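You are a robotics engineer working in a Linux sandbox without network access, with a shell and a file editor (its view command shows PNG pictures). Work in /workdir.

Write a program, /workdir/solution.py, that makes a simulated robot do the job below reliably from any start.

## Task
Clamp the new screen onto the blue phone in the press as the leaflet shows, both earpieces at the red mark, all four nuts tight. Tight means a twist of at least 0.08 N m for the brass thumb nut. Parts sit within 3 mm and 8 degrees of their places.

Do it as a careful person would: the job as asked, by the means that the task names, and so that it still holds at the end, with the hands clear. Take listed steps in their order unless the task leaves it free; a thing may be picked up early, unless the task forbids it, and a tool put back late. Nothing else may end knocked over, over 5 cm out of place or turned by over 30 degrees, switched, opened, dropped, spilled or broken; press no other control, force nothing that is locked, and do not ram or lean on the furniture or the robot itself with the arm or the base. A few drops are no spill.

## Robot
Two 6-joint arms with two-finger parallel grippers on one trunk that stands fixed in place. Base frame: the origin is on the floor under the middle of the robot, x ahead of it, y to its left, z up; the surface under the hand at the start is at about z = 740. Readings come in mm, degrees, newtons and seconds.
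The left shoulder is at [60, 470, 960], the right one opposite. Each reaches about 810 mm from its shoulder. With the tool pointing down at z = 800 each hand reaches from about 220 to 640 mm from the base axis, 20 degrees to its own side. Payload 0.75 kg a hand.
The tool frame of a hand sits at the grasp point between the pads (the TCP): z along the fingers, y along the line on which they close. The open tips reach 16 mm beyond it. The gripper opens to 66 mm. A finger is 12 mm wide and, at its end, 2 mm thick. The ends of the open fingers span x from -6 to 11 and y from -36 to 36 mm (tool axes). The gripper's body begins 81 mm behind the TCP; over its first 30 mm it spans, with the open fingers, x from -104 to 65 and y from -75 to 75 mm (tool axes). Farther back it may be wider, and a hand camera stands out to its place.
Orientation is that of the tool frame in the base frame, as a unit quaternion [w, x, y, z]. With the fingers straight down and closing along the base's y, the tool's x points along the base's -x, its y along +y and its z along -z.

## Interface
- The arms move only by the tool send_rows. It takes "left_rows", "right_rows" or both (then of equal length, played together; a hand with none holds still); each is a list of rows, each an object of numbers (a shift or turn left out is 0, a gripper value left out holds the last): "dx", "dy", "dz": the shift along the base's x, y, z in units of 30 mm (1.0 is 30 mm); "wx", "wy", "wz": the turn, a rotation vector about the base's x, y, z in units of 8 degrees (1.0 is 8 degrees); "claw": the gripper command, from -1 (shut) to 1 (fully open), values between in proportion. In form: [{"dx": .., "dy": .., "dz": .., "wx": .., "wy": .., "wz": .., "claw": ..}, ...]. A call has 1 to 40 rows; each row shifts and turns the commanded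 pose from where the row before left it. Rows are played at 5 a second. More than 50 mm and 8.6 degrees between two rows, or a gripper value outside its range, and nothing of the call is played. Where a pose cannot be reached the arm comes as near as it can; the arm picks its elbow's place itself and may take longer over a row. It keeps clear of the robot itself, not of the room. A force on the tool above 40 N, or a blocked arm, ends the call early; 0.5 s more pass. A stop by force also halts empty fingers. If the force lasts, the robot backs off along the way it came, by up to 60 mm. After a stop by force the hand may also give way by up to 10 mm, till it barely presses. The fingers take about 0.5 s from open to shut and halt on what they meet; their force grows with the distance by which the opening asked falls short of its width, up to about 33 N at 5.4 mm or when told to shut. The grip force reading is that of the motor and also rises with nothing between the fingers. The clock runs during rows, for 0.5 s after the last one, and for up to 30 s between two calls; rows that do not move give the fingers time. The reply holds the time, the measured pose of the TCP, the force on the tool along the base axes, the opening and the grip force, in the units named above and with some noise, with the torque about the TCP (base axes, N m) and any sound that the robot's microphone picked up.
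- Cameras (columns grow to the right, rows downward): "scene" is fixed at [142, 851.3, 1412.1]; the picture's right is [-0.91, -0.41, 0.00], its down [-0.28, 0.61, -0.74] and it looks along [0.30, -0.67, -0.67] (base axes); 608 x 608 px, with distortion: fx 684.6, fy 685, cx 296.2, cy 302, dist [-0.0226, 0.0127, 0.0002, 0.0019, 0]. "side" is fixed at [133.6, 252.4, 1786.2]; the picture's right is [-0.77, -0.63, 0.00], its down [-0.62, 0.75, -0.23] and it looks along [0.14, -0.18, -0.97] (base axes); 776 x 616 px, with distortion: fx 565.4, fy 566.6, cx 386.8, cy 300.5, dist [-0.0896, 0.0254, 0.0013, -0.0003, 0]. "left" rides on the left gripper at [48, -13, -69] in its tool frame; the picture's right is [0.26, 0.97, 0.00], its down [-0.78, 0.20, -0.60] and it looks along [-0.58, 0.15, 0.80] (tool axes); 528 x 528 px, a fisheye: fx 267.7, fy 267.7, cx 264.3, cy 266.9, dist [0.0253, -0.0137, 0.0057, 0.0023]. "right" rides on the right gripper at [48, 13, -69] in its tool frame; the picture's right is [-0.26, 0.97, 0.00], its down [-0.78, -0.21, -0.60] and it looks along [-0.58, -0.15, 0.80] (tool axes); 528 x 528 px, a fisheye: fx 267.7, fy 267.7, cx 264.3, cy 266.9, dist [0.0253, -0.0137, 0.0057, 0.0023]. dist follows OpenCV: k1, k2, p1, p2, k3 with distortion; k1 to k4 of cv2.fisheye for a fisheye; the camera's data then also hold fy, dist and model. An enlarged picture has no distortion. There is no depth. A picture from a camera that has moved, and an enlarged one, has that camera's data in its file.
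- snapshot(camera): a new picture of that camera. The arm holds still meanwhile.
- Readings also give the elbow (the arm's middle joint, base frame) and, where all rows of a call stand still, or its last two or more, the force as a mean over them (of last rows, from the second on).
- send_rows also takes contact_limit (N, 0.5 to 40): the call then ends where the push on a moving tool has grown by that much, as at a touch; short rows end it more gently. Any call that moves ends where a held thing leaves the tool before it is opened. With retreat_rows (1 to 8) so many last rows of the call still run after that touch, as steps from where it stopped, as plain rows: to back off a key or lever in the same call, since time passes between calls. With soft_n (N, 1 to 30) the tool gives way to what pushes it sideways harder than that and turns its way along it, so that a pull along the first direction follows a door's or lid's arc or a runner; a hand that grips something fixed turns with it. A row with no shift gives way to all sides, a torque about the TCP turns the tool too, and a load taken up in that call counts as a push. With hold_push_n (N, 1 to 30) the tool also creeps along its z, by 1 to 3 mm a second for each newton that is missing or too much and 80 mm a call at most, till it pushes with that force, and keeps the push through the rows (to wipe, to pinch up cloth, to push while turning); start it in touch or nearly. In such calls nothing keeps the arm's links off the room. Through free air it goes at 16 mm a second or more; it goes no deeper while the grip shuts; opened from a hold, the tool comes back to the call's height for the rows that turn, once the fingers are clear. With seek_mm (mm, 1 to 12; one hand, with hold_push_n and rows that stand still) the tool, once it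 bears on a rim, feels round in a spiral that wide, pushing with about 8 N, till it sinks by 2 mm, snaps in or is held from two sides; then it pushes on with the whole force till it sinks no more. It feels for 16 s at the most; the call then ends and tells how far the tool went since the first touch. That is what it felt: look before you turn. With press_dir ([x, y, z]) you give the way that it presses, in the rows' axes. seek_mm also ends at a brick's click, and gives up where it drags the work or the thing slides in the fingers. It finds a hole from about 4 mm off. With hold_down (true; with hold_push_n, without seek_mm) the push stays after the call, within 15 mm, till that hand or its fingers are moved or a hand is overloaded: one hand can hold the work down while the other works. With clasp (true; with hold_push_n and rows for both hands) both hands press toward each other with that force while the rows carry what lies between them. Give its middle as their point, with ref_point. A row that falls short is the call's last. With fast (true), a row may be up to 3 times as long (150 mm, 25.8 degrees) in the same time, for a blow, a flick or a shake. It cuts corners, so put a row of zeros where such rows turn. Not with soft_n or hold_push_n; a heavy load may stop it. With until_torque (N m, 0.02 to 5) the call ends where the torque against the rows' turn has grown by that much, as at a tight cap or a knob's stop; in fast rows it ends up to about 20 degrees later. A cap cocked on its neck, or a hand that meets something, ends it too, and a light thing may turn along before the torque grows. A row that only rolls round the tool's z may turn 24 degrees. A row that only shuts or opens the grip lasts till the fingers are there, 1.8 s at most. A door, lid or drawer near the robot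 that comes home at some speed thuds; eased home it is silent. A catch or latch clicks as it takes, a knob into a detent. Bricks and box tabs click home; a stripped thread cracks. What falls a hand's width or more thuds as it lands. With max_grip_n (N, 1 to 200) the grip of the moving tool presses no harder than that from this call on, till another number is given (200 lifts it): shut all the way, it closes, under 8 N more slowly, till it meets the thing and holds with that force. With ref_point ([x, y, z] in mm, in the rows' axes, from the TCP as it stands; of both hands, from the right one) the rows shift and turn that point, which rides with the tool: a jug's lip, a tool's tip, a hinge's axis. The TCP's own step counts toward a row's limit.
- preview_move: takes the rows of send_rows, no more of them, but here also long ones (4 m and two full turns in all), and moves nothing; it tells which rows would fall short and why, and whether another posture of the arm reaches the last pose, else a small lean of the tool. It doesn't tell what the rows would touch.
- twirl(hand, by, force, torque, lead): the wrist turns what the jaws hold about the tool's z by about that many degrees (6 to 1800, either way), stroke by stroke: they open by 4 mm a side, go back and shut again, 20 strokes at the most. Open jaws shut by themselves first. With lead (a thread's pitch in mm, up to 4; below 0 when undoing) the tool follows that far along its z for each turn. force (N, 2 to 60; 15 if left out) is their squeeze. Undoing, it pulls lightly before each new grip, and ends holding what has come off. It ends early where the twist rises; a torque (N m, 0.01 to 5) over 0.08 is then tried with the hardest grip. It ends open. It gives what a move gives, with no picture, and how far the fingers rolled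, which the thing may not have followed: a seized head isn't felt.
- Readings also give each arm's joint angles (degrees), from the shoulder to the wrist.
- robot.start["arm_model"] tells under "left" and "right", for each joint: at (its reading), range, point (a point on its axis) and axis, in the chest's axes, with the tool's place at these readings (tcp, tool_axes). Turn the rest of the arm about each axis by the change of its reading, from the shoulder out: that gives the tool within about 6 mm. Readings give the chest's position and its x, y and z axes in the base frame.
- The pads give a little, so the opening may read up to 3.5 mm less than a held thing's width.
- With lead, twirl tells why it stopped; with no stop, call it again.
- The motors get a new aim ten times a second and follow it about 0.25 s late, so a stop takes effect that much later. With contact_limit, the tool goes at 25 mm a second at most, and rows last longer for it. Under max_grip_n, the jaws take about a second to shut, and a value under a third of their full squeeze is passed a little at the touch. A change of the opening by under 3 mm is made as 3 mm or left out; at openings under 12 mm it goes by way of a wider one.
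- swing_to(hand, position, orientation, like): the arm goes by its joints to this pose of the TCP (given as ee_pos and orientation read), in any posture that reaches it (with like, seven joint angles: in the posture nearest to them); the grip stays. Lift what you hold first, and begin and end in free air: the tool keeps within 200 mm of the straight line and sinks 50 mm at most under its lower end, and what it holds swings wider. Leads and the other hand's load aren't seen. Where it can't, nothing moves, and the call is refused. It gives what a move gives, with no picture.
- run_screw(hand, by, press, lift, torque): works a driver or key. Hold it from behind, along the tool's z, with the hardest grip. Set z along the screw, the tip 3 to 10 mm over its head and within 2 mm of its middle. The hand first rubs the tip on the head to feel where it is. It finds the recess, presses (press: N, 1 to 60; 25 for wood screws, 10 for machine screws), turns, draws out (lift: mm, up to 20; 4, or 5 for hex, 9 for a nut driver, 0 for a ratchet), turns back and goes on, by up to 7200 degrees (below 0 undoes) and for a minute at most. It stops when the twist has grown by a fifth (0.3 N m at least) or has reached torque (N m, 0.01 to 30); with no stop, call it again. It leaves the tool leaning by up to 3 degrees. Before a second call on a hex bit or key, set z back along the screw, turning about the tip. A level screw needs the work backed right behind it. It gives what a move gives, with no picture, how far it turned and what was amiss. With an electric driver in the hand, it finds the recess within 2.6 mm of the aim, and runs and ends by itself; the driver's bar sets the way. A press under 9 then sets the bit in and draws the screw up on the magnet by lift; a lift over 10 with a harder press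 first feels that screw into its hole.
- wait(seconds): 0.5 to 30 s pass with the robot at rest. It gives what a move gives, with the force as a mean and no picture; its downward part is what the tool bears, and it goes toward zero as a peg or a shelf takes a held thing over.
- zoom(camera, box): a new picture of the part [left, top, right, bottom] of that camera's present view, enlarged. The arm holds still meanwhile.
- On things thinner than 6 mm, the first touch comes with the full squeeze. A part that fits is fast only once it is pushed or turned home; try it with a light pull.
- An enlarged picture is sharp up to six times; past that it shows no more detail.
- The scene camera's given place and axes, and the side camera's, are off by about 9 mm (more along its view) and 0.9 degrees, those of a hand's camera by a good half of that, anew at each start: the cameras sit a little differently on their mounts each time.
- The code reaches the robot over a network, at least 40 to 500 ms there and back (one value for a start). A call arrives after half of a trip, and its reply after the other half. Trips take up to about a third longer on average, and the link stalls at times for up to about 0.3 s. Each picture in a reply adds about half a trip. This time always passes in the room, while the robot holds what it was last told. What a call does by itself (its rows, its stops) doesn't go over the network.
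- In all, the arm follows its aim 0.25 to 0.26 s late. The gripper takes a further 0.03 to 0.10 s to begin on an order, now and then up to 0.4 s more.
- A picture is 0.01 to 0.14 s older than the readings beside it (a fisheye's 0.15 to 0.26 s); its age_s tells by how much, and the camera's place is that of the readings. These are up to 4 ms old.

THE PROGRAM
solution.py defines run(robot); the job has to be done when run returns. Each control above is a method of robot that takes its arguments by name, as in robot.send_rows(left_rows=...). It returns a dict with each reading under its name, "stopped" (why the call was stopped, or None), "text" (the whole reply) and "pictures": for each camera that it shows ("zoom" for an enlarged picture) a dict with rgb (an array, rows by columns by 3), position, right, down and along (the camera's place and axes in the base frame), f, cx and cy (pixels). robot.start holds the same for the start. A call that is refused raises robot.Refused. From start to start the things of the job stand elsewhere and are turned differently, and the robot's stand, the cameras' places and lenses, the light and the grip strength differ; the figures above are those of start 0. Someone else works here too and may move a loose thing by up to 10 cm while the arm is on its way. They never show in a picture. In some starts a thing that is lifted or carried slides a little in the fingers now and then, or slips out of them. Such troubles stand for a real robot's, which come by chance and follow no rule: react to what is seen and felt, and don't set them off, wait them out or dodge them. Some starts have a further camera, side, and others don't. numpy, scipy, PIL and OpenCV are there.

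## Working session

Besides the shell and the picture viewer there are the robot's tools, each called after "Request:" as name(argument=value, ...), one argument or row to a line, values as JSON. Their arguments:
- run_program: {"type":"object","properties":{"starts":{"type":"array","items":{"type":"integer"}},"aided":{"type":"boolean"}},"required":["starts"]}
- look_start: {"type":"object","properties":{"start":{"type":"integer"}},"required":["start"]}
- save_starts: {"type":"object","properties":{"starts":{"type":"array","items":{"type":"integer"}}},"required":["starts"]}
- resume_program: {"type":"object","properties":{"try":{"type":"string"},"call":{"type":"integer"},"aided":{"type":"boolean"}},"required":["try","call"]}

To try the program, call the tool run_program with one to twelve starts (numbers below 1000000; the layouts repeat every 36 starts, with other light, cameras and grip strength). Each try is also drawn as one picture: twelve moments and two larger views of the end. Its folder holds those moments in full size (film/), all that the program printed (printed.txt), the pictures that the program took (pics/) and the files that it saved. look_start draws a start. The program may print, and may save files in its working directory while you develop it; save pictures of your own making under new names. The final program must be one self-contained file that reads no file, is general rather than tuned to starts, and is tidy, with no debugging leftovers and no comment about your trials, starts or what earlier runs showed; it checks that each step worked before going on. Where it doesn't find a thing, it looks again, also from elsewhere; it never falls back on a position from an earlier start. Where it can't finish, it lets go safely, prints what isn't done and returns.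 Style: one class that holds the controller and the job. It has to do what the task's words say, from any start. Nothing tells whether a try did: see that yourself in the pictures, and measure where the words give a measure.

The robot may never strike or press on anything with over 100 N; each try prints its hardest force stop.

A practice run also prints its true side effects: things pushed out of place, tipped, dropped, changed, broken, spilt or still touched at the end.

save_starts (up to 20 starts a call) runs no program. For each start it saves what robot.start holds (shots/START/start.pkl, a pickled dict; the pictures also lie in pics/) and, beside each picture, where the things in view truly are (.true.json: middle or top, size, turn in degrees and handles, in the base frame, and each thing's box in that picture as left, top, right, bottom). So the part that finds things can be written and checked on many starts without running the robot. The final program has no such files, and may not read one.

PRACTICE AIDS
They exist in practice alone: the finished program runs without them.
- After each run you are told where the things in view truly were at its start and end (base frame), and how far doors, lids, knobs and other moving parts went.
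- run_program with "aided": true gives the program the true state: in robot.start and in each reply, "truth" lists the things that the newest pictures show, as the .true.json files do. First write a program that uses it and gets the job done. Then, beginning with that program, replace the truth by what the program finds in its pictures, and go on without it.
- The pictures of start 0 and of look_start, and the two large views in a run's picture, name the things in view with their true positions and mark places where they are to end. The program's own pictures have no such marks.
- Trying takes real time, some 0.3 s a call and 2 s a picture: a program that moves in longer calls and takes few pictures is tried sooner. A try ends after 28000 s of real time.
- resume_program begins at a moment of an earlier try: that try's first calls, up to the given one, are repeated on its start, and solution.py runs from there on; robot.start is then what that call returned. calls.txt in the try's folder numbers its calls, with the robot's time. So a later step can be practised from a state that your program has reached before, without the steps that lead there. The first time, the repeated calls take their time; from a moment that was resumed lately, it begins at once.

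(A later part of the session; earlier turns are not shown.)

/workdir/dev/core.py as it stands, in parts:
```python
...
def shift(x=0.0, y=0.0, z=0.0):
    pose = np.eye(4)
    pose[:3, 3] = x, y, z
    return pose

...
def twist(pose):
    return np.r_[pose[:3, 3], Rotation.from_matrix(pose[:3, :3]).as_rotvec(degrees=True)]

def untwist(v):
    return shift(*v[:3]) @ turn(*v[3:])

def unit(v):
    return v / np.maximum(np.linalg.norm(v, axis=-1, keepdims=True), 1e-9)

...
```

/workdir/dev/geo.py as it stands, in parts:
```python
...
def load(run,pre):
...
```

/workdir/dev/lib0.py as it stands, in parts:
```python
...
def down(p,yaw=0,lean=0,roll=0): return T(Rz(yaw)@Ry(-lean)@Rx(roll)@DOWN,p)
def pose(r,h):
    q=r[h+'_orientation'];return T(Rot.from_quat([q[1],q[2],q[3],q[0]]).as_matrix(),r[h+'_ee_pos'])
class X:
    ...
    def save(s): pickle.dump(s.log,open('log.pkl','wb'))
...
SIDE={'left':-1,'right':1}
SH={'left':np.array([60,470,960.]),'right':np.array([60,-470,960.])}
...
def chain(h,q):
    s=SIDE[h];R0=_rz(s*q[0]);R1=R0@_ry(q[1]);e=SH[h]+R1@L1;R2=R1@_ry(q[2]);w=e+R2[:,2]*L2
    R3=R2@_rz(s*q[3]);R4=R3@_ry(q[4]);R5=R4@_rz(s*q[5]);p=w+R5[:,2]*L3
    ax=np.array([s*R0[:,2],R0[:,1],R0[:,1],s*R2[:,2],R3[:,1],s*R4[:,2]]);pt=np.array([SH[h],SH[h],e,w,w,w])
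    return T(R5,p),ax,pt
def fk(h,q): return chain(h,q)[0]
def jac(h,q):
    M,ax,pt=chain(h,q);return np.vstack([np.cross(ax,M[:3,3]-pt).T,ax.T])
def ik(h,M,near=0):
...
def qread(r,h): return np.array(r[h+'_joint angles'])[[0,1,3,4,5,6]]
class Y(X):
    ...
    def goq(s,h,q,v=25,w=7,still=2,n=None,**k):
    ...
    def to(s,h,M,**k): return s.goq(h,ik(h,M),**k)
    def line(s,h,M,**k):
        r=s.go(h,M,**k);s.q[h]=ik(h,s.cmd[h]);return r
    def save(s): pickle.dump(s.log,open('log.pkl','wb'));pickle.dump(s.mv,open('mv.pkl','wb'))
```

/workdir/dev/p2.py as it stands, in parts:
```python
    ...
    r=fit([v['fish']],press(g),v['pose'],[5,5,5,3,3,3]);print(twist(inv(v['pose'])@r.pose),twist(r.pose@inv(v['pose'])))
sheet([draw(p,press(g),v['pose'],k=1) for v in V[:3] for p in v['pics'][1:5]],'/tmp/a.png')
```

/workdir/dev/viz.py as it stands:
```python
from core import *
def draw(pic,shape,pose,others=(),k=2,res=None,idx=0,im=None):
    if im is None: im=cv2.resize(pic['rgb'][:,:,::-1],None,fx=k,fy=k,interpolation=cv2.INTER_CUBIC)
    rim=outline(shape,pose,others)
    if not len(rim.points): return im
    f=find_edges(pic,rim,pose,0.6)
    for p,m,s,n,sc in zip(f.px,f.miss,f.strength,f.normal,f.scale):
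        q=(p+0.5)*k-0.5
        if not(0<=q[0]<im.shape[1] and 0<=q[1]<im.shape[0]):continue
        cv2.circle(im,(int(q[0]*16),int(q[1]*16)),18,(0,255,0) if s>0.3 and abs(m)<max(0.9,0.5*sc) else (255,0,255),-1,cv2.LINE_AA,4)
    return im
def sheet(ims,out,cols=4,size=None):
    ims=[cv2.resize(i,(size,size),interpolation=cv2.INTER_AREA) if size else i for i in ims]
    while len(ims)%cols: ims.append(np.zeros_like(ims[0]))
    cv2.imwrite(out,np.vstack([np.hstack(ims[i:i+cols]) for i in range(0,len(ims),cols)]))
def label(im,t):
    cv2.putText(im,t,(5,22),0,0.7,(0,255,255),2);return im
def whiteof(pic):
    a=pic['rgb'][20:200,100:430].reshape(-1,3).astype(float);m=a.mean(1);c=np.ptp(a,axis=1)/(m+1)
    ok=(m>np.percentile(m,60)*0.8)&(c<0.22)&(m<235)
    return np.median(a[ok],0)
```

```bash
cd /workdir; cat > /tmp/k2.py <<'E'
import sys; sys.path.insert(0,'/workdir/dev')
from geo import *
import lib0
from scipy.optimize import least_squares
D=pickle.load(open('/tmp/k1.pkl','rb'))
def tau(h,q):
    M,ax,pt=lib0.chain(h,q)
    # masses at upper arm mid, forearm mid, hand
    pts=[(pt[1]+pt[2])/2,(pt[2]+pt[3])/2,pt[3]+M[:3,2]*80];m=[0.8,0.75,0.9];first=[1,2,5]
    t=np.zeros(6)
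    for P,mm,f in zip(pts,m,first):
        for j in range(f+1): t[j]+=ax[j]@np.cross(P-pt[j],[0,0,-9.81*mm])/1000
    return t
for run,R in D.items():
  for h in('left','right'):
    V=[v for v in R if v['h']==h]
    prev=None
    for v in V:
        v['qq']=lib0.ik(h,v['M']);v['qq']+=360*np.round((v['q']-v['qq'])/360)
        v['mount']=inv(v['M'])@v['C'];v['tau']=tau(h,v['qq']);qc=lib0.ik(h,v['cmd']);v['lag']=(qc-v['qq']+180)%360-180
    lag=np.array([v['lag'] for v in V]);lag-=(np.percentile(lag,85,axis=0)+np.percentile(lag,15,axis=0))/2
    for v,l in zip(V,lag): v['dir']=np.clip(l/np.percentile(np.abs(lag),60,axis=0),-1,1)
    m0=np.mean([twist(inv(V[0]['mount'])@v['mount']) for v in V],0);mount=V[0]['mount']@untwist(m0)
    print(run,h,'mount',twist(mount),'spread',np.std([twist(inv(mount)@v['mount']) for v in V],0))
    def res(x,use):
        x=x*use;out=[]
        for v in V:
            q=v['qq']+x[:6]+x[6:12]*v['tau']+x[12:18]*v['dir']+x[33:39]*(v['qq']-qm)/100
            M=lib0.fk(h,q);B=shift(*lib0.SH[h])@untwist(x[27:33])@shift(*-lib0.SH[h])
            C=B@M@untwist(x[18:24])@mount
            W=v['W']@untwist([x[24],x[25],0,0,0,x[26]])
            out.append(twist(inv(v['obs'])@inv(C)@W))
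        return np.array(out)
    qm=np.mean([v['qq'] for v in V],0)
    pri=np.r_[[2]*6,[.5]*6,[.3]*6,[3]*3,[1]*3,.5,.5,.4,[3]*3,[.5]*3,[1]*6]
    for name,idx in [('off',[0,3,4]),('off+tau',[0,1,3,4]),('off+dir',[0,2,3,4]),('off+tau+dir',[0,1,2,3,4]),('+base',[0,1,2,3,4,5]),('+gain',[0,1,2,3,4,5,6])]:
        use=np.zeros(39);sl=[(0,6),(6,12),(12,18),(18,24),(24,27),(27,33),(33,39)]
        for i in idx: use[sl[i][0]:sl[i][1]]=1
        s=least_squares(lambda x:np.r_[(res(x,use)/[.3,.3,.4,.2,.2,.1]).ravel(),x/pri],np.zeros(39),loss='soft_l1')
        x=s.x;print(' ',name,'rms',res(x,use).std(0))
        if name in('off+tau+dir','+gain'): print('     off',x[:6],'tau',x[6:12],'dir',x[12:18],'\n     mount',x[18:24],'W',x[24:27],'base',x[27:33],'gain',x[33:])
E
time python3 /tmp/k2.py
```

```text
005_start10 left mount [ 47.44 -12.83 -68.95 -31.15 -23.97  72.45] spread [0.62 0.5  0.47 0.04 0.05 0.05]
  off rms [0.28 0.2  0.41 0.19 0.21 0.09]
  off+tau rms [0.3  0.18 0.38 0.21 0.21 0.09]
  off+dir rms [0.28 0.19 0.39 0.19 0.21 0.09]
  off+tau+dir rms [0.29 0.17 0.36 0.21 0.21 0.09]
     off [ 0.92  0.21 -0.6  -1.53 -1.2   4.05] tau [-0.   -0.01  0.17  0.43 -0.05 -0.  ] dir [ 0.01  0.01  0.04 -0.01 -0.    0.02] 
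     mount [-4.09  2.33  1.2  -0.33 -0.03 -0.5 ] W [ 0.84 -1.37 -0.28] base [0. 0. 0. 0. 0. 0.] gain [0. 0. 0. 0. 0. 0.]
  +base rms [0.24 0.17 0.26 0.2  0.22 0.09]
  +gain rms [0.24 0.16 0.26 0.2  0.21 0.09]
     off [ 0.74  0.13  0.04 -1.75 -1.13  4.14] tau [-0.   -0.01 -0.08 -0.01 -0.1  -0.  ] dir [ 0.01  0.02  0.03  0.   -0.01  0.03] 
     mount [-4.06  2.23 -0.26 -0.37 -0.08 -0.5 ] W [ 0.05 -0.03 -0.1 ] base [-2.3   1.05 -1.29 -0.05  0.37 -0.04] gain [-0.23 -0.17 -0.18  0.02 -0.19  0.01]
005_start10 right mount [ 48.01  13.02 -70.28 -25.69 -33.39 100.77] spread [0.38 0.25 0.24 0.06 0.05 0.06]
  off rms [0.23 0.21 0.32 0.27 0.19 0.08]
  off+tau rms [0.23 0.2  0.32 0.27 0.18 0.08]
  off+dir rms [0.22 0.18 0.32 0.28 0.19 0.08]
  off+tau+dir rms [0.22 0.19 0.31 0.28 0.19 0.08]
     off [-1.27 -0.15 -0.33  3.94  0.48  2.43] tau [ 0.    0.03  0.04 -0.   -0.08 -0.  ] dir [ 0.01 -0.01 -0.02 -0.   -0.02  0.01] 
     mount [ 0.46 -2.18  3.33  0.04  0.08  0.42] W [ 0.44  1.54 -0.07] base [0. 0. 0. 0. 0. 0.] gain [0. 0. 0. 0. 0. 0.]
  +base rms [0.22 0.18 0.32 0.27 0.19 0.08]
  +gain rms [0.22 0.16 0.27 0.26 0.19 0.07]
     off [-1.17  0.05 -1.13  3.88  0.53  2.45] tau [-0.    0.1   0.08 -0.02 -0.19 -0.  ] dir [ 0.01 -0.    0.    0.   -0.01  0.01] 
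     mount [ 0.31 -2.03  2.18  0.1   0.13  0.42] W [ 0.03  0.06 -0.04] base [-1.09 -3.28  0.38  0.34 -0.13 -0.06] gain [-0.08 -0.08  0.61  0.3   0.35  0.06]
005_start12 left mount [ 47.84 -12.38 -68.97 -31.15 -23.97  72.48] spread [0.42 0.39 0.35 0.05 0.05 0.05]
  off rms [0.26 0.26 0.33 0.21 0.19 0.07]
  off+tau rms [0.25 0.26 0.35 0.21 0.19 0.07]
  off+dir rms [0.24 0.25 0.34 0.21 0.19 0.06]
  off+tau+dir rms [0.23 0.25 0.36 0.21 0.19 0.06]
     off [-0.97  0.45 -0.66  1.37  2.05  2.12] tau [-0.   -0.02  0.06 -0.24 -0.05  0.  ] dir [ 0.01 -0.01  0.01  0.06  0.06  0.07] 
     mount [ 0.49 -1.76 -1.77  0.12  0.23 -0.39] W [-1.05  1.43  0.87] base [0. 0. 0. 0. 0. 0.] gain [0. 0. 0. 0. 0. 0.]
  +base rms [0.22 0.23 0.23 0.21 0.19 0.06]
  +gain rms [0.22 0.23 0.22 0.21 0.19 0.06]
     off [-0.63 -0.14 -0.52  1.15  2.02  2.18] tau [ 0.    0.04  0.03 -0.04 -0.03 -0.  ] dir [ 0.   -0.01  0.    0.02  0.02  0.06] 
     mount [ 0.62 -1.73 -2.14  0.04  0.2  -0.4 ] W [-0.06 -0.01  0.61] base [ 3.4   0.36 -0.18 -0.1   0.35  0.04] gain [-0.23 -0.06  0.28  0.22  0.27 -0.01]
005_start12 right mount [ 45.7   11.7  -67.02 -25.67 -33.35 100.85] spread [0.27 0.33 0.25 0.05 0.06 0.05]
  off rms [0.51 0.24 0.54 0.27 0.27 0.16]
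  off+tau rms [0.51 0.23 0.53 0.27 0.27 0.16]
  off+dir rms [0.49 0.22 0.56 0.27 0.26 0.17]
  off+tau+dir rms [0.49 0.21 0.55 0.28 0.26 0.16]
     off [-0.19  0.32  0.18  0.7  -0.07 -4.27] tau [ 0.    0.   -0.1   0.03  0.34 -0.  ] dir [-0.01  0.01  0.03 -0.03  0.02 -0.  ] 
     mount [  9.24   2.58 -11.96   0.31   0.46  -0.54] W [0.17 0.15 0.29] base [0. 0. 0. 0. 0. 0.] gain [0. 0. 0. 0. 0. 0.]
  +base rms [0.48 0.22 0.56 0.26 0.26 0.16]
  +gain rms [0.44 0.21 0.58 0.25 0.27 0.15]
     off [-0.25  0.22 -0.74  0.78  0.08 -4.3 ] tau [ 0.    0.03  0.08  0.02 -0.19 -0.  ] dir [-0.01  0.01  0.02 -0.01  0.02  0.02] 
     mount [  9.08   2.46 -13.11   0.24   0.52  -0.54] W [ 0.03 -0.    0.22] base [-1.32  0.03 -1.91 -0.06 -0.21 -0.02] gain [ 0.12  0.15  0.33  0.32 -0.09  0.07]
real	1m5.552s
user	1m5.675s
sys	0m0.044s
```

```bash
cd /workdir; cat runs/005_start10/solution.py | tail -32; cat > /tmp/k3.py <<'E'
import sys; sys.path.insert(0,'/workdir/dev')
from geo import *
import lib0
import matplotlib; matplotlib.use('Agg'); import matplotlib.pyplot as plt
fig,ax=plt.subplots(4,6,figsize=(20,12))
k=0
for run in ('005_start10','005_start12'):
  mv=pickle.load(open(f'/workdir/runs/{run}/mv.pkl','rb'))
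  for h in('left','right'):
    m=[e for e in mv if e['h']==h]
    d=np.array([e['q']-e['q0'] for e in m]);lag=np.array([e['q']-lib0.qread(e['r'],h) for e in m])
    for j in range(6): ax[k,j].scatter(np.arcsinh(d[:,j]),lag[:,j],c=np.arange(len(m)),s=10);ax[k,j].grid()
    k+=1
plt.tight_layout();plt.savefig('/tmp/a.png',dpi=80)
E
python3 /tmp/k3.py
```

```text
import sys; sys.path.insert(0,'/workdir/dev')
from lib0 import *
def run(robot):
    x=Y(robot);rng=np.random.default_rng(1)
    tr=robot.start['truth'];tr=tr['things'] if isinstance(tr,dict) else tr
    pickle.dump(tr,open('truth.pkl','wb'))
    P=np.array([t['centre'] for t in tr if t['name']=='screen press'][0]);P[2]=752
    x.to('right',down([300,-400,1000]))
    for h in ('left','right'):
        s=-SIDE[h];n=0
        x.to(h,down([P[0]-90,P[1]+s*70,920]))
        while n<26:
            yaw=rng.uniform(-180,180) if n%2 else rng.uniform(-60,60)
            d=rng.uniform(-30,110);z=rng.uniform(850,930)
            p=P+Rz(yaw)@[-d,rng.uniform(-60,60),0];p[2]=z
            M=T(Rz(rng.uniform(-180,180))@Ry(rng.uniform(0,18)));a=Rot.from_matrix(M[:3,:3]).apply([0,0,1]);ax=np.cross([0,0,1],a)
            M=down(p,yaw);M[:3,:3]=Rot.from_rotvec(ax).as_matrix()@M[:3,:3]
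            q=ik(h,M)
            if q is None or (q<LO+4).any() or (q>HI-2).any() or q[2]<30 or p[0]>P[0]+30:continue
            qm=(q+x.q[h])/2
            if fk(h,qm)[2,3]<850: continue
            x.goq(h,q,still=3);x.snap(h,f'{h}{n}');n+=1
        # dead band
        for M in (down([400,s*60,880]),down([330,s*300,880])):
            x.to(h,M);q0=x.q[h].copy()
            for j in range(6):
                for d in (2,1.8,1.6,1.4,1.2,1.0,0.8,0.6,0,-2,0):
                    q=q0.copy();q[j]+=d*(1 if j<3 else 2);x.goq(h,q,still=0)
            for i in range(10): x.goq(h,q0,still=0)
        x.to(h,down([300,s*400,1000]))
    x.save()Traceback (most recent call last):
  File "/tmp/k3.py", line 4, in <module>
    import matplotlib; matplotlib.use('Agg'); import matplotlib.pyplot as plt
    ^^^^^^^^^^^^^^^^^
ModuleNotFoundError: No module named 'matplotlib'
```

```bash
cd /workdir; cat > dev/plot.py <<'E'
import numpy as np,cv2
COL=[(200,0,0),(0,0,220),(0,150,0),(0,140,220),(160,0,160),(120,120,0)]
def plot(series,w=330,h=260,title='',line=False):
    im=np.full((h,w,3),255,np.uint8);X=np.concatenate([s[0] for s in series]);Y=np.concatenate([s[1] for s in series])
    x0,x1,y0,y1=X.min(),X.max()+1e-6,Y.min(),Y.max()+1e-6
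    f=lambda x,y:(int(45+(x-x0)/(x1-x0)*(w-55)),int(h-22-(y-y0)/(y1-y0)*(h-42)))
    def ticks(a,b):
        s=10**np.floor(np.log10((b-a)/3));s*=[1,2,5,10][np.searchsorted([1.5,3.5,7.5],(b-a)/3/s)];return np.arange(np.ceil(a/s),np.floor(b/s)+1)*s
    for t in ticks(x0,x1): cv2.line(im,f(t,y0),f(t,y1),(220,)*3);cv2.putText(im,'%g'%t,(f(t,y0)[0]-10,h-6),0,0.38,(0,0,0))
    for t in ticks(y0,y1): cv2.line(im,f(x0,t),f(x1,t),(220,)*3);cv2.putText(im,'%.4g'%t,(2,f(x0,t)[1]+4),0,0.38,(0,0,0))
    for k,(x,y) in enumerate(series):
        P=[f(a,b) for a,b in zip(x,y)]
        for p in P: cv2.circle(im,p,2,COL[k%6],-1)
        if line:
            for a,b in zip(P,P[1:]): cv2.line(im,a,b,COL[k%6],1,cv2.LINE_AA)
    cv2.putText(im,title,(50,13),0,0.45,(0,0,0));return im
def grid(ims,out,cols):
    while len(ims)%cols: ims.append(np.full_like(ims[0],255))
    cv2.imwrite(out,np.vstack([np.hstack(ims[i:i+cols]) for i in range(0,len(ims),cols)]))
E
cat > /tmp/k3.py <<'E'
import sys; sys.path.insert(0,'/workdir/dev')
from geo import *
import lib0
from plot import *
ims=[]
for run in ('005_start10','005_start12'):
  mv=pickle.load(open(f'/workdir/runs/{run}/mv.pkl','rb'))
  for h in('left','right'):
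    m=[e for e in mv if e['h']==h]
    d=np.array([e['q']-e['q0'] for e in m]);lag=np.array([e['q']-lib0.qread(e['r'],h) for e in m])
    for j in range(6): ims.append(plot([(np.arcsinh(d[:29,j]),lag[:29,j]),(np.arcsinh(d[29:105,j]),lag[29:105,j]),(np.arcsinh(d[105:,j]),lag[105:,j])],title=f'{h} {j}',w=300))
grid(ims,'/tmp/a.png',6)
E
python3 /tmp/k3.py
```

```text
(no output)
```

View /tmp/a.png

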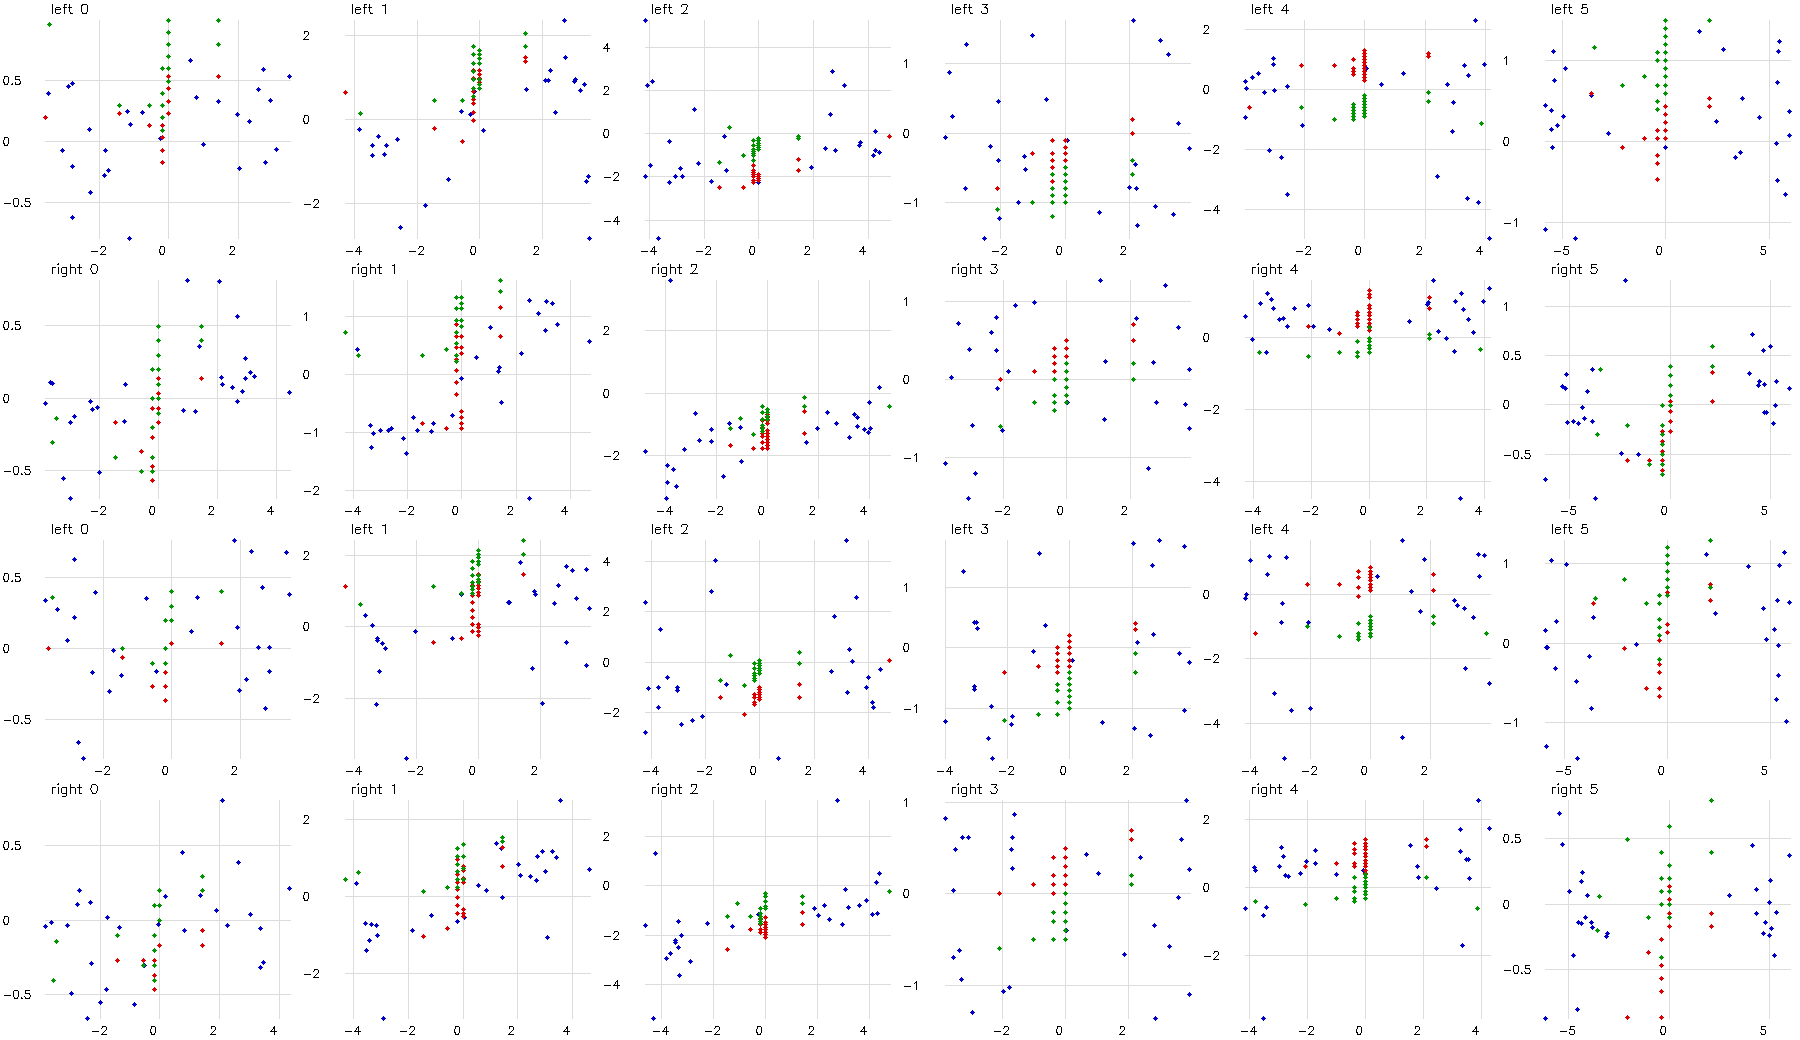

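```bash
cd /workdir; cat >> dev/lib0.py <<'E'

def quat(M):
    q=Rot.from_matrix(M[:3,:3]).as_quat();return [float(q[3]),float(q[0]),float(q[1]),float(q[2])]
def qfine(r,h):
    q0=qread(r,h);q=q0.copy();M=pose(r,h)
    for i in range(2):
        F=fk(h,q);J=jac(h,q)*np.r_[[np.pi/180]*3,1,1,1][:,None]
        e=np.r_[M[:3,3]-F[:3,3],Rot.from_matrix(M[:3,:3]@F[:3,:3].T).as_rotvec(degrees=True)]
        w=1/np.r_[.05,.05,.05,.05,.05,.05]
        q=q+np.linalg.lstsq(np.vstack([J*w[:,None],np.eye(6)/.04]),np.r_[e*w,(q0-q)/.04],rcond=None)[0]
    return q
E
cat > solution.py <<'E'
import sys; sys.path.insert(0,'/workdir/dev')
from lib0 import *
np.set_printoptions(precision=2,suppress=True,linewidth=220)
def run(robot):
    x=Y(robot);rng=np.random.default_rng(1)
    x.to('right',down([300,-400,1000]))
    for h in ('left','right'):
        s=-SIDE[h]
        M=down([400,s*60,900]);x.r=robot.swing_to(hand=h,position=M[:3,3].tolist(),orientation=quat(M));print(x.r['text'][:300])
        x.q[h]=ik(h,M);x.cmd[h]=M;print('lag',x.q[h]-qfine(x.r,h))
        x.goq(h,x.q[h],still=3);print('lag',x.q[h]-qfine(x.r,h))
        for P in ([400,s*30,850],):
            q0=ik(h,down(P));dz=ik(h,down(np.array(P)-[0,0,10]))-q0;print('q',q0,'dz',dz)
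            for name,A,n in [('a1',[1,2,-2,2,-2,2],1),('a3',[1,2,-2,2,-2,2],3),('a10',[1,2,-2,2,-2,2],10),('b3',[-1,-2,2,-2,2,-2],3),('c5',[1,2,0,2,-2,2],5),('s2',[.7,1.2,-1.2,1.2,-1.2,1.2],2)]:
                A=np.array(A,float);out=[];out2=[];out3=[]
                for k in range(8):
                    q=q0+rng.uniform(-.3,.3,6);x.goq(h,q-A,still=0,v=45,w=8.5);x.goq(h,q,still=0,n=n,v=45,w=8.5);q1=qfine(x.r,h);out.append(q-q1)
                    x.goq(h,q,still=3);q2=qfine(x.r,h);out2.append(q2-q1)
                    x.goq(h,q+dz*0.3,still=0);out3.append(qfine(x.r,h)-q2)
                print(h,name,'lag',np.mean(out,0),'sd',np.std(out,0),'creep',np.mean(out2,0),'step',np.mean(out3,0),np.std(out3,0))
            # slow descent
            x.goq(h,q0-[1,2,-2,2,-2,2],still=0);x.goq(h,q0,still=0,n=3);P0=fk(h,qfine(x.r,h))[:3,3]
            for st in (1,2,4):
                x.goq(h,q0-[1,2,-2,2,-2,2],still=0);x.goq(h,q0,still=0,n=3);P0=fk(h,qfine(x.r,h))[:3,3]
                for k in range(1,9):
                    x.goq(h,q0+dz*k*st/10,still=0);print(st,k,fk(h,qfine(x.r,h))[:3,3]-P0,x.q[h]-qfine(x.r,h))
        x.to(h,down([300,s*400,1000]))
    x.save()
E
```

```text
(no output)
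```

Request:
run_program(
  starts=[10],
  aided=true,
)

```text
start 10: the program ran to its end; ended at 536 s after 455 calls; force stops 0; side effects: none; picture: runs/007_start10/film.png
truly, at the start (base frame, mm): screen press middle [419.0, 52.0, 772.0], turned -88.0 degrees; orange corner stop middle [289.0, 162.0, 752.0], turned 157.0 degrees; orange corner stop middle [376.0, 216.0, 752.0], turned -177.0 degrees; orange corner stop middle [270.0, 41.0, 752.0], turned -91.0 degrees; orange corner stop middle [383.0, 357.0, 752.0], turned -140.0 degrees; green rubber pad middle [511.0, 357.0, 754.0], turned -92.0 degrees; open blue phone middle [508.0, 271.0, 757.0], turned -92.0 degrees; white screen bezel middle [504.0, 185.0, 754.0], turned -92.0 degrees; new phone screen middle [520.0, -105.0, 754.0], turned -87.0 degrees; yellow rubber pad middle [525.0, -191.0, 756.0], turned -87.0 degrees; pressure plate middle [530.0, -277.0, 758.0], turned -87.0 degrees; red clamp bar middle [263.0, -114.0, 745.0], turned -93.0 degrees; red clamp bar middle [364.0, -326.0, 745.0], turned 11.0 degrees; brass thumb nut middle [280.0, -16.0, 747.0], turned -24.0 degrees; brass thumb nut middle [330.0, -60.0, 747.0], turned -145.0 degrees; brass thumb nut middle [328.0, -147.0, 747.0], turned 61.0 degrees
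truly, at the end (base frame, mm): screen press middle [416.0, 55.0, 772.0], turned -90.0 degrees; orange corner stop middle [289.0, 162.0, 752.0], turned 157.0 degrees; orange corner stop middle [376.0, 216.0, 752.0], turned -177.0 degrees; orange corner stop middle [270.0, 41.0, 752.0], turned -91.0 degrees; orange corner stop middle [383.0, 357.0, 752.0], turned -140.0 degrees; green rubber pad middle [511.0, 357.0, 754.0], turned -92.0 degrees; open blue phone middle [508.0, 271.0, 757.0], turned -92.0 degrees; white screen bezel middle [504.0, 185.0, 754.0], turned -92.0 degrees; new phone screen middle [520.0, -105.0, 754.0], turned -87.0 degrees; yellow rubber pad middle [525.0, -191.0, 756.0], turned -87.0 degrees; pressure plate middle [530.0, -277.0, 758.0], turned -87.0 degrees; red clamp bar middle [263.0, -114.0, 745.0], turned -93.0 degrees; red clamp bar middle [364.0, -326.0, 745.0], turned 11.0 degrees; brass thumb nut middle [280.0, -16.0, 747.0], turned -24.0 degrees; brass thumb nut middle [330.0, -60.0, 747.0], turned -145.0 degrees; brass thumb nut middle [328.0, -147.0, 747.0], turned 61.0 degrees
 0.2  -0.24  0.26] sd [0.05 0.1  0.19 0.1  0.2  0.11] creep [ 0.03  0.02 -0.06  0.04 -0.09  0.03] step [ 0.    0.18 -0.01 -0.   -0.4   0.02] [0.02 0.12 0.09 0.02 0.12 0.04]
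right a10 lag [ 0.4  -0.37 -1.    0.13 -0.3   0.42] sd [0.08 0.17 0.26 0.12 0.25 0.2 ] creep [ 0.01  0.03 -0.06  0.06 -0.04  0.01] step [ 0.    0.15 -0.01  0.   -0.34  0.01] [0.02 0.09 0.02 0.02 0.1  0.02]
right b3 lag [-0.18 -1.84 -0.32 -0.29  0.11 -0.05] sd [0.04 0.14 0.26 0.08 0.25 0.14] creep [-0.02 -0.05  0.05 -0.1   0.13 -0.07] step [-0.02 -0.02  0.13  0.   -0.24  0.  ] [0.02 0.01 0.12 0.02 0.12 0.02]
right c5 lag [ 0.46 -0.24 -0.67  0.11 -0.28  0.5 ] sd [0.1  0.19 0.27 0.11 0.32 0.14] creep [ 0.01  0.04 -0.01  0.06 -0.03 -0.  ] step [ 0.03  0.14  0.   -0.   -0.3   0.04] [0.02 0.09 0.03 0.03 0.16 0.05]
right s2 lag [ 0.46 -0.55 -1.03  0.06 -0.29  0.61] sd [0.07 0.3  0.46 0.13 0.29 0.12] creep [ 0.02  0.01 -0.04  0.02 -0.09  0.01] step [ 0.02  0.05 -0.01 -0.02 -0.4   0.04] [0.02 0.09 0.04 0.02 0.06 0.04]
1 1 [ 0.61  0.89 -0.1 ] [ 0.6  -0.34 -0.65 -0.12 -0.49  0.46]
1 2 [ 0.12  0.7  -2.09] [ 0.58 -0.48 -0.59 -0.13 -0.63  0.46]
1 3 [ 0.52  1.4  -2.19] [ 0.57 -0.46 -0.45 -0.13 -0.59  0.45]
1 4 [ 0.81  2.11 -2.09] [ 0.52 -0.39 -0.37 -0.07 -0.53  0.37]
1 5 [ 0.62  2.22 -3.6 ] [ 0.51 -0.48 -0.29 -0.09 -0.59  0.41]
1 6 [ 0.83  2.52 -4.49] [ 0.51 -0.52 -0.2  -0.1  -0.58  0.37]
1 7 [ 0.71  2.4  -6.  ] [ 0.5  -0.64 -0.08 -0.09 -0.73  0.36]
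1 8 [ 0.93  2.92 -6.1 ] [ 0.49 -0.56 -0.03 -0.11 -0.67  0.36]
2 1 [-0.1   0.69 -1.38] [ 0.4  -0.39 -0.78  0.11 -0.39  0.18]
2 2 [ 0.19  1.18 -3.19] [ 0.4  -0.45 -0.62  0.11 -0.4   0.18]
2 3 [ 1.19  2.47 -3.38] [ 0.39 -0.36 -0.44  0.13 -0.23  0.18]
2 4 [ 1.01  2.3  -5.69] [ 0.39 -0.49 -0.25  0.12 -0.47  0.18]
2 5 [ 1.5   3.08 -5.59] [ 0.39 -0.33 -0.15  0.1  -0.44  0.18]
2 6 [ 1.91  3.8  -6.69] [ 0.37 -0.31 -0.01  0.11 -0.4   0.17]
2 7 [ 1.7   3.41 -8.99] [ 0.36 -0.2  -0.28  0.14 -0.2   0.21]
2 8 [  1.49   3.59 -11.19] [ 0.33 -0.26 -0.19  0.16 -0.26  0.19]
4 1 [ 1.    1.39 -1.1 ] [ 0.47  0.04 -0.94  0.24 -0.3   0.47]
4 2 [ 1.39  2.3  -5.51] [ 0.44 -0.17 -0.6   0.24 -0.34  0.4 ]
4 3 [ 1.21  3.21 -8.31] [ 0.39 -0.2  -0.31  0.19 -0.53  0.38]
4 4 [  1.63   4.42 -12.51] [ 0.35 -0.36 -0.05  0.16 -0.41  0.37]
4 5 [  1.58   3.79 -16.1 ] [ 0.38 -0.15 -0.37  0.19 -0.21  0.38]
4 6 [  1.31   4.12 -19.82] [ 0.34 -0.25 -0.12  0.18 -0.42  0.36]
4 7 [  1.68   4.58 -23.81] [ 0.34 -0.34  0.03  0.18 -0.37  0.36]
4 8 [  0.98   3.78 -28.  ] [ 0.34 -0.21 -0.25  0.17 -0.28  0.36]
```

```bash
cd /workdir; grep -v '^[0-9] [0-9]' runs/007_start10/printed.txt | cut -c1-260; grep '^[0-9] [0-9]' runs/007_start10/printed.txt | head -24
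```

```text
time_s: 4.2
left_ee_pos: [396.0, 65.0, 890.3]
left_orientation: [-0.011, -0.003, 1.0, 0.011]
left_force: [-11.5, 12.8, -1.4]
left_moment: [0.14, -0.01, 0.09]
left_width: 65.9
left_finger_force: 0.0
left_joint angles: [50.3, 40.1, 0.0, 61.7, 0.1, 80.0, 50.6]
left_elbow: [212.7, 285.8, 1151.1]
right_e
lag [ 0.06 -0.4  -1.18 -0.12 -0.19 -0.27]
lag [ 0.06 -0.43 -1.12 -0.1  -0.05 -0.21]
q [52.31 48.21 54.45 -0.   77.34 52.31] dz [ 0.    0.63  0.77  0.   -1.4   0.  ]
left a1 lag [ 0.25 -0.57 -0.91  0.14 -0.42  0.37] sd [0.11 0.23 0.37 0.13 0.27 0.19] creep [ 0.06  0.06 -0.11  0.11 -0.16  0.07] step [ 0.    0.17 -0.01  0.   -0.41  0.02] [0.02 0.09 0.02 0.02 0.04 0.04]
left a3 lag [ 0.23 -0.6  -0.85  0.12 -0.36  0.29] sd [0.08 0.17 0.29 0.07 0.2  0.12] creep [ 0.01  0.03 -0.05  0.05 -0.14  0.01] step [ 0.01  0.13 -0.02  0.01 -0.35  0.01] [0.01 0.09 0.03 0.02 0.1  0.02]
left a10 lag [ 0.33 -0.45 -0.85  0.11 -0.31  0.3 ] sd [0.04 0.17 0.17 0.12 0.22 0.15] creep [ 0.01  0.03 -0.05  0.02 -0.04  0.  ] step [ 0.02  0.1  -0.01  0.01 -0.38  0.01] [0.02 0.08 0.03 0.04 0.13 0.03]
left b3 lag [-0.12 -1.93 -0.17 -0.35 -0.02 -0.1 ] sd [0.04 0.11 0.17 0.06 0.16 0.19] creep [-0.01 -0.05  0.06 -0.03  0.1  -0.02] step [-0.   -0.02  0.09 -0.02 -0.13 -0.01] [0.01 0.01 0.05 0.03 0.06 0.02]
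left c5 lag [ 0.36 -0.09 -0.71  0.12 -0.19  0.39] sd [0.06 0.11 0.22 0.09 0.15 0.1 ] creep [ 0.02  0.03  0.    0.01 -0.04  0.01] step [ 0.01  0.15  0.06 -0.   -0.39  0.02] [0.02 0.09 0.08 0.02 0.1  0.03]
left s2 lag [ 0.38 -0.41 -1.27  0.04 -0.25  0.53] sd [0.08 0.14 0.23 0.12 0.2  0.16] creep [ 0.03  0.01 -0.07  0.05 -0.03  0.02] step [ 0.01  0.04 -0.04 -0.   -0.35  0.01] [0.01 0.05 0.03 0.03 0.13 0.01]
time_s: 271.5
left_ee_pos: [300.4, 399.2, 999.0]
left_orientation: [-0.007, -0.001, 1.0, 0.001]
left_force: [7.3, -2.9, 1.8]
left_moment: [-0.05, 0.05, 0.11]
left_width: 65.9
left_finger_force: 0.1
left_joint angles: [16.3, -18.6, 0.0, 121.0, 0.2, 78.5, 16.3]
left_elbow: [21.9, 480.9, 1263.0]
right_
lag [ 0.09 -0.34 -1.36 -0.18  0.2   0.45]
lag [ 0.11 -0.57 -1.03 -0.19  0.06  0.41]
q [52.31 48.21 54.45  0.   77.34 52.31] dz [ 0.    0.63  0.77  0.   -1.4   0.  ]
right a1 lag [ 0.35 -0.58 -0.97  0.27 -0.33  0.26] sd [0.05 0.25 0.41 0.15 0.21 0.16] creep [ 0.06  0.06 -0.1   0.17 -0.16  0.02] step [ 0.01  0.17 -0.06 -0.01 -0.26  0.02] [0.01 0.15 0.12 0.01 0.12 0.04]
right a3 lag [ 0.3  -0.54 -0.97  0.2  -0.24  0.26] sd [0.05 0.1  0.19 0.1  0.2  0.11] creep [ 0.03  0.02 -0.06  0.04 -0.09  0.03] step [ 0.    0.18 -0.01 -0.   -0.4   0.02] [0.02 0.12 0.09 0.02 0.12 0.04]
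right a10 lag [ 0.4  -0.37 -1.    0.13 -0.3   0.42] sd [0.08 0.17 0.26 0.12 0.25 0.2 ] creep [ 0.01  0.03 -0.06  0.06 -0.04  0.01] step [ 0.    0.15 -0.01  0.   -0.34  0.01] [0.02 0.09 0.02 0.02 0.1  0.02]
right b3 lag [-0.18 -1.84 -0.32 -0.29  0.11 -0.05] sd [0.04 0.14 0.26 0.08 0.25 0.14] creep [-0.02 -0.05  0.05 -0.1   0.13 -0.07] step [-0.02 -0.02  0.13  0.   -0.24  0.  ] [0.02 0.01 0.12 0.02 0.12 0.02]
right c5 lag [ 0.46 -0.24 -0.67  0.11 -0.28  0.5 ] sd [0.1  0.19 0.27 0.11 0.32 0.14] creep [ 0.01  0.04 -0.01  0.06 -0.03 -0.  ] step [ 0.03  0.14  0.   -0.   -0.3   0.04] [0.02 0.09 0.03 0.03 0.16 0.05]
right s2 lag [ 0.46 -0.55 -1.03  0.06 -0.29  0.61] sd [0.07 0.3  0.46 0.13 0.29 0.12] creep [ 0.02  0.01 -0.04  0.02 -0.09  0.01] step [ 0.02  0.05 -0.01 -0.02 -0.4   0.04] [0.02 0.09 0.04 0.02 0.06 0.04]
1 1 [ 0.78 -1.17 -0.09] [ 0.33 -0.15 -1.01 -0.01 -0.25  0.38]
1 2 [ 0.52 -1.31 -1.4 ] [ 0.31 -0.24 -0.91 -0.02 -0.35  0.37]
1 3 [ 1.61 -2.01 -1.7 ] [ 0.34 -0.2  -0.85  0.01 -0.11  0.38]
1 4 [ 1.61 -2.1  -1.8 ] [ 0.34 -0.15 -0.76  0.01 -0.23  0.38]
1 5 [ 1.72 -2.32 -1.99] [ 0.33 -0.1  -0.71  0.01 -0.26  0.37]
1 6 [ 1.81 -2.7  -2.79] [ 0.31 -0.13 -0.6   0.01 -0.29  0.37]
1 7 [ 1.71 -2.79 -3.9 ] [ 0.29 -0.18 -0.53  0.02 -0.35  0.36]
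1 8 [ 1.72 -2.91 -4.99] [ 0.29 -0.22 -0.47  0.01 -0.37  0.3 ]
2 1 [ 1.49 -1.89 -0.09] [ 0.4  -0.06 -1.   -0.01 -0.13  0.46]
2 2 [ 1.19 -2.08 -1.29] [ 0.36 -0.05 -0.85 -0.01 -0.34  0.5 ]
2 3 [ 1.79 -2.59 -2.18] [ 0.37 -0.03 -0.68  0.01 -0.36  0.5 ]
2 4 [ 1.79 -3.   -4.58] [ 0.34 -0.13 -0.56  0.02 -0.36  0.49]
2 5 [ 2.1  -3.42 -6.19] [ 0.35 -0.16 -0.42 -0.01 -0.37  0.49]
2 6 [ 2.58 -3.99 -6.79] [ 0.35 -0.06 -0.33  0.   -0.33  0.49]
2 7 [ 2.06 -3.47 -9.77] [ 0.34  0.04 -0.73 -0.   -0.05  0.49]
2 8 [  1.87  -3.57 -12.  ] [ 0.33 -0.07 -0.58 -0.01 -0.19  0.48]
4 1 [ 0.73 -1.23 -1.9 ] [ 0.26 -0.03 -1.27  0.08 -0.14  0.6 ]
4 2 [ 1.71 -2.5  -4.18] [ 0.26 -0.04 -0.92  0.09 -0.14  0.6 ]
4 3 [ 2.21 -3.04 -7.59] [ 0.25 -0.12 -0.64  0.13 -0.23  0.53]
4 4 [  2.89  -3.92 -10.5 ] [ 0.26 -0.18 -0.31  0.11 -0.3   0.53]
4 5 [  3.3   -4.72 -14.39] [ 0.25 -0.23 -0.2   0.09 -0.14  0.53]
4 6 [  2.89  -4.41 -17.78] [ 0.24 -0.12 -0.29  0.08 -0.17  0.53]
4 7 [  2.6   -4.02 -21.7 ] [ 0.24 -0.02 -0.48  0.08 -0.06  0.53]
4 8 [  2.49  -3.91 -26.49] [ 0.24 -0.21 -0.27  0.08 -0.21  0.53]
```

```bash
cd /workdir; cat > /tmp/k4.py <<'E'
import sys; sys.path.insert(0,'/workdir/dev')
from geo import *
import lib0
from plot import *
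mv=pickle.load(open('runs/007_start10/mv.pkl','rb'));ims=[]
for h in('left','right'):
    m=[e for e in mv if e['h']==h][(1 if h=='left' else 2):]
    for a,name in enumerate(['a1','a3','a10','b3','c5','s2']):
        E=[m[a*32+k*4+1] for k in range(8)]
        err=np.array([lib0.pose(e['r'],h)[:3,3]-lib0.fk(h,e['q'])[:3,3] for e in E]);u=unit(np.r_[340,440*lib0.SIDE[h],0.])
        R=np.array([u,np.cross([0,0,1],u),[0,0,1]]);err=err@R.T
        print(h,name,err.mean(0),err.std(0))
    for j in range(6):
        S=[]
        for a in (1,2,4):
            E=[m[a*32+k*4+1] for k in range(8)];S.append((np.array([e['q'][j] for e in E]),np.array([lib0.qfine(e['r'],h)[j] for e in E])))
        ims.append(plot(S,title=f'{h} {j}',w=300))
grid(ims,'/tmp/a.png',6)
E
python3 /tmp/k4.py
```

```text
left a1 [ -6.91   2.9  -10.04] [0.46 0.75 0.6 ]
left a3 [ -6.46   2.64 -10.08] [0.8  0.71 0.47]
left a10 [-5.97  3.55 -8.6 ] [0.76 0.39 1.01]
left b3 [ -4.96  -2.36 -19.56] [0.4  0.23 0.56]
left c5 [-4.2   3.87 -4.53] [1.07 0.46 0.85]
left s2 [ -7.67   3.74 -10.34] [0.59 0.54 1.5 ]
right a1 [ -6.86  -4.29 -10.41] [0.83 0.38 0.86]
right a3 [ -6.5   -3.58 -10.07] [0.42 0.38 0.31]
right a10 [-6.48 -4.29 -8.56] [0.45 0.47 1.16]
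right b3 [ -5.01   2.73 -19.33] [0.23 0.32 0.61]
right c5 [-4.6  -4.82 -5.72] [0.93 0.87 0.93]
right s2 [ -6.97  -4.56 -10.45] [1.13 0.67 2.09]
```

View /tmp/a.png

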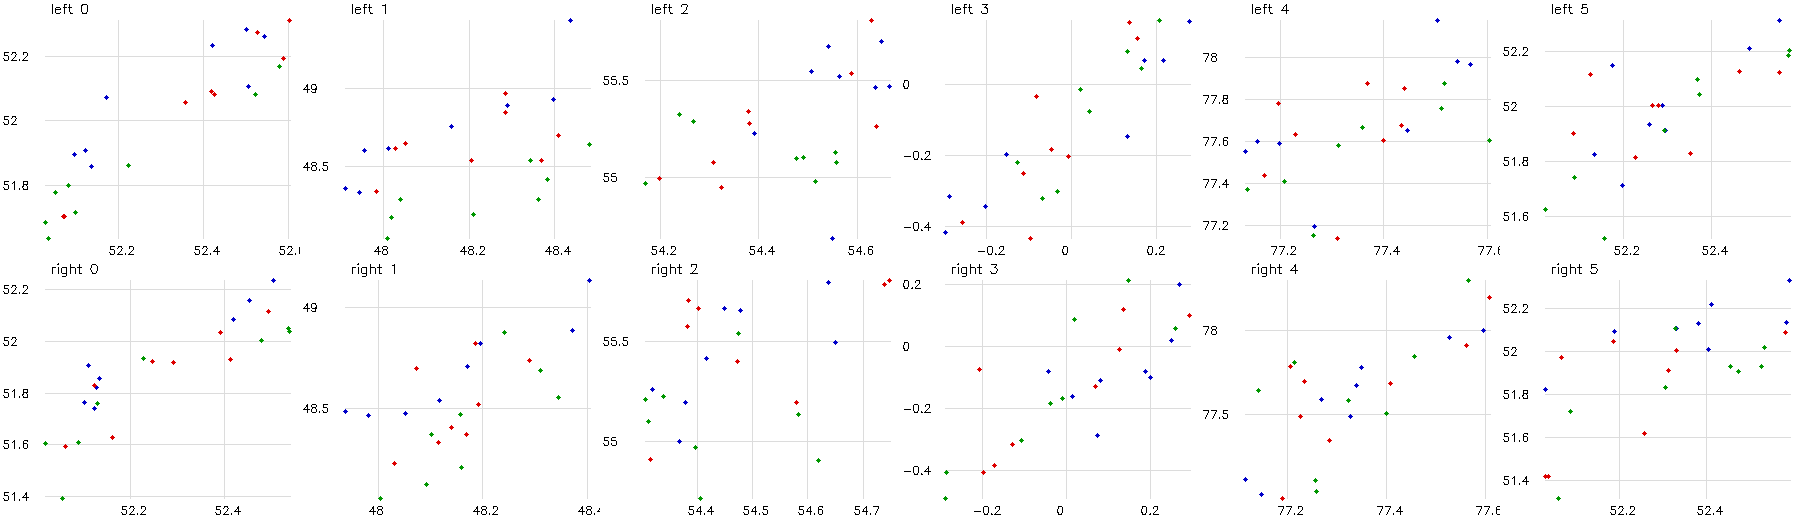

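```bash
cd /workdir; ls shots/0 shots/0/pics; cat > dev/lay.py <<'E'
import json,glob,numpy as np,cv2,sys
def things(n):
    out=[]
    for f in sorted(glob.glob(f'/workdir/shots/{n}/pics/*.true.json')):
        d=json.load(open(f));d=d['things'] if isinstance(d,dict) else d
        for t in d:
            if not any(t['name']==o['name'] and t['centre']==o['centre'] for o in out): out.append(t)
    return out
if __name__=='__main__':
    ims=[]
    for n in range(18):
        im=np.full((330,480,3),255,np.uint8);f=lambda p:(int(240-p[1]*0.42),int(330-(p[0]-0)*0.42))
        for s in(470,-470): cv2.circle(im,f((60,s)),int(595*.42),(200,200,200),1)
        for t in things(n):
            c={'screen press':(0,0,0),'orange':(0,140,255),'green':(0,180,0),'open blue':(255,0,0),'white':(150,150,150),'new':(80,80,80),'yellow':(0,220,220),'pressure':(150,100,100),'red':(0,0,255),'brass':(0,120,150)}
            col=[v for k,v in c.items() if t['name'].startswith(k)];col=col[0] if col else (255,0,255)
            a=np.radians(t['yaw']);R=np.array([[np.cos(a),-np.sin(a)],[np.sin(a),np.cos(a)]]);h=np.array(t['size'][:2])/2
            P=np.array([f(t['centre'][:2]+R@(h*k)) for k in[(1,1),(1,-1),(-1,-1),(-1,1)]]);cv2.polylines(im,[P],True,col,1,cv2.LINE_AA)
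            if t['name'][:3] in('scr','ope','new'): cv2.circle(im,f(t['centre'][:2]+R@(h*(0,.8))),3,col,-1)
        cv2.putText(im,str(n),(5,20),0,.7,(0,0,0),2);cv2.drawMarker(im,f((380,0)),(255,0,255),0,8);ims.append(im)
    cv2.imwrite('/tmp/a.png',np.vstack([np.hstack(ims[i:i+4]+[np.full_like(im,255)]*(4-len(ims[i:i+4]))) for i in range(0,18,4)]))
E
python3 dev/lay.py
```

```text
shots/0:
pics
start.pkl

shots/0/pics:
000_left.json
000_left.png
000_left.true.json
000_right.json
000_right.png
000_right.true.json
000_scene.json
000_scene.png
000_scene.true.json
000_side.json
000_side.png
000_side.true.json
```

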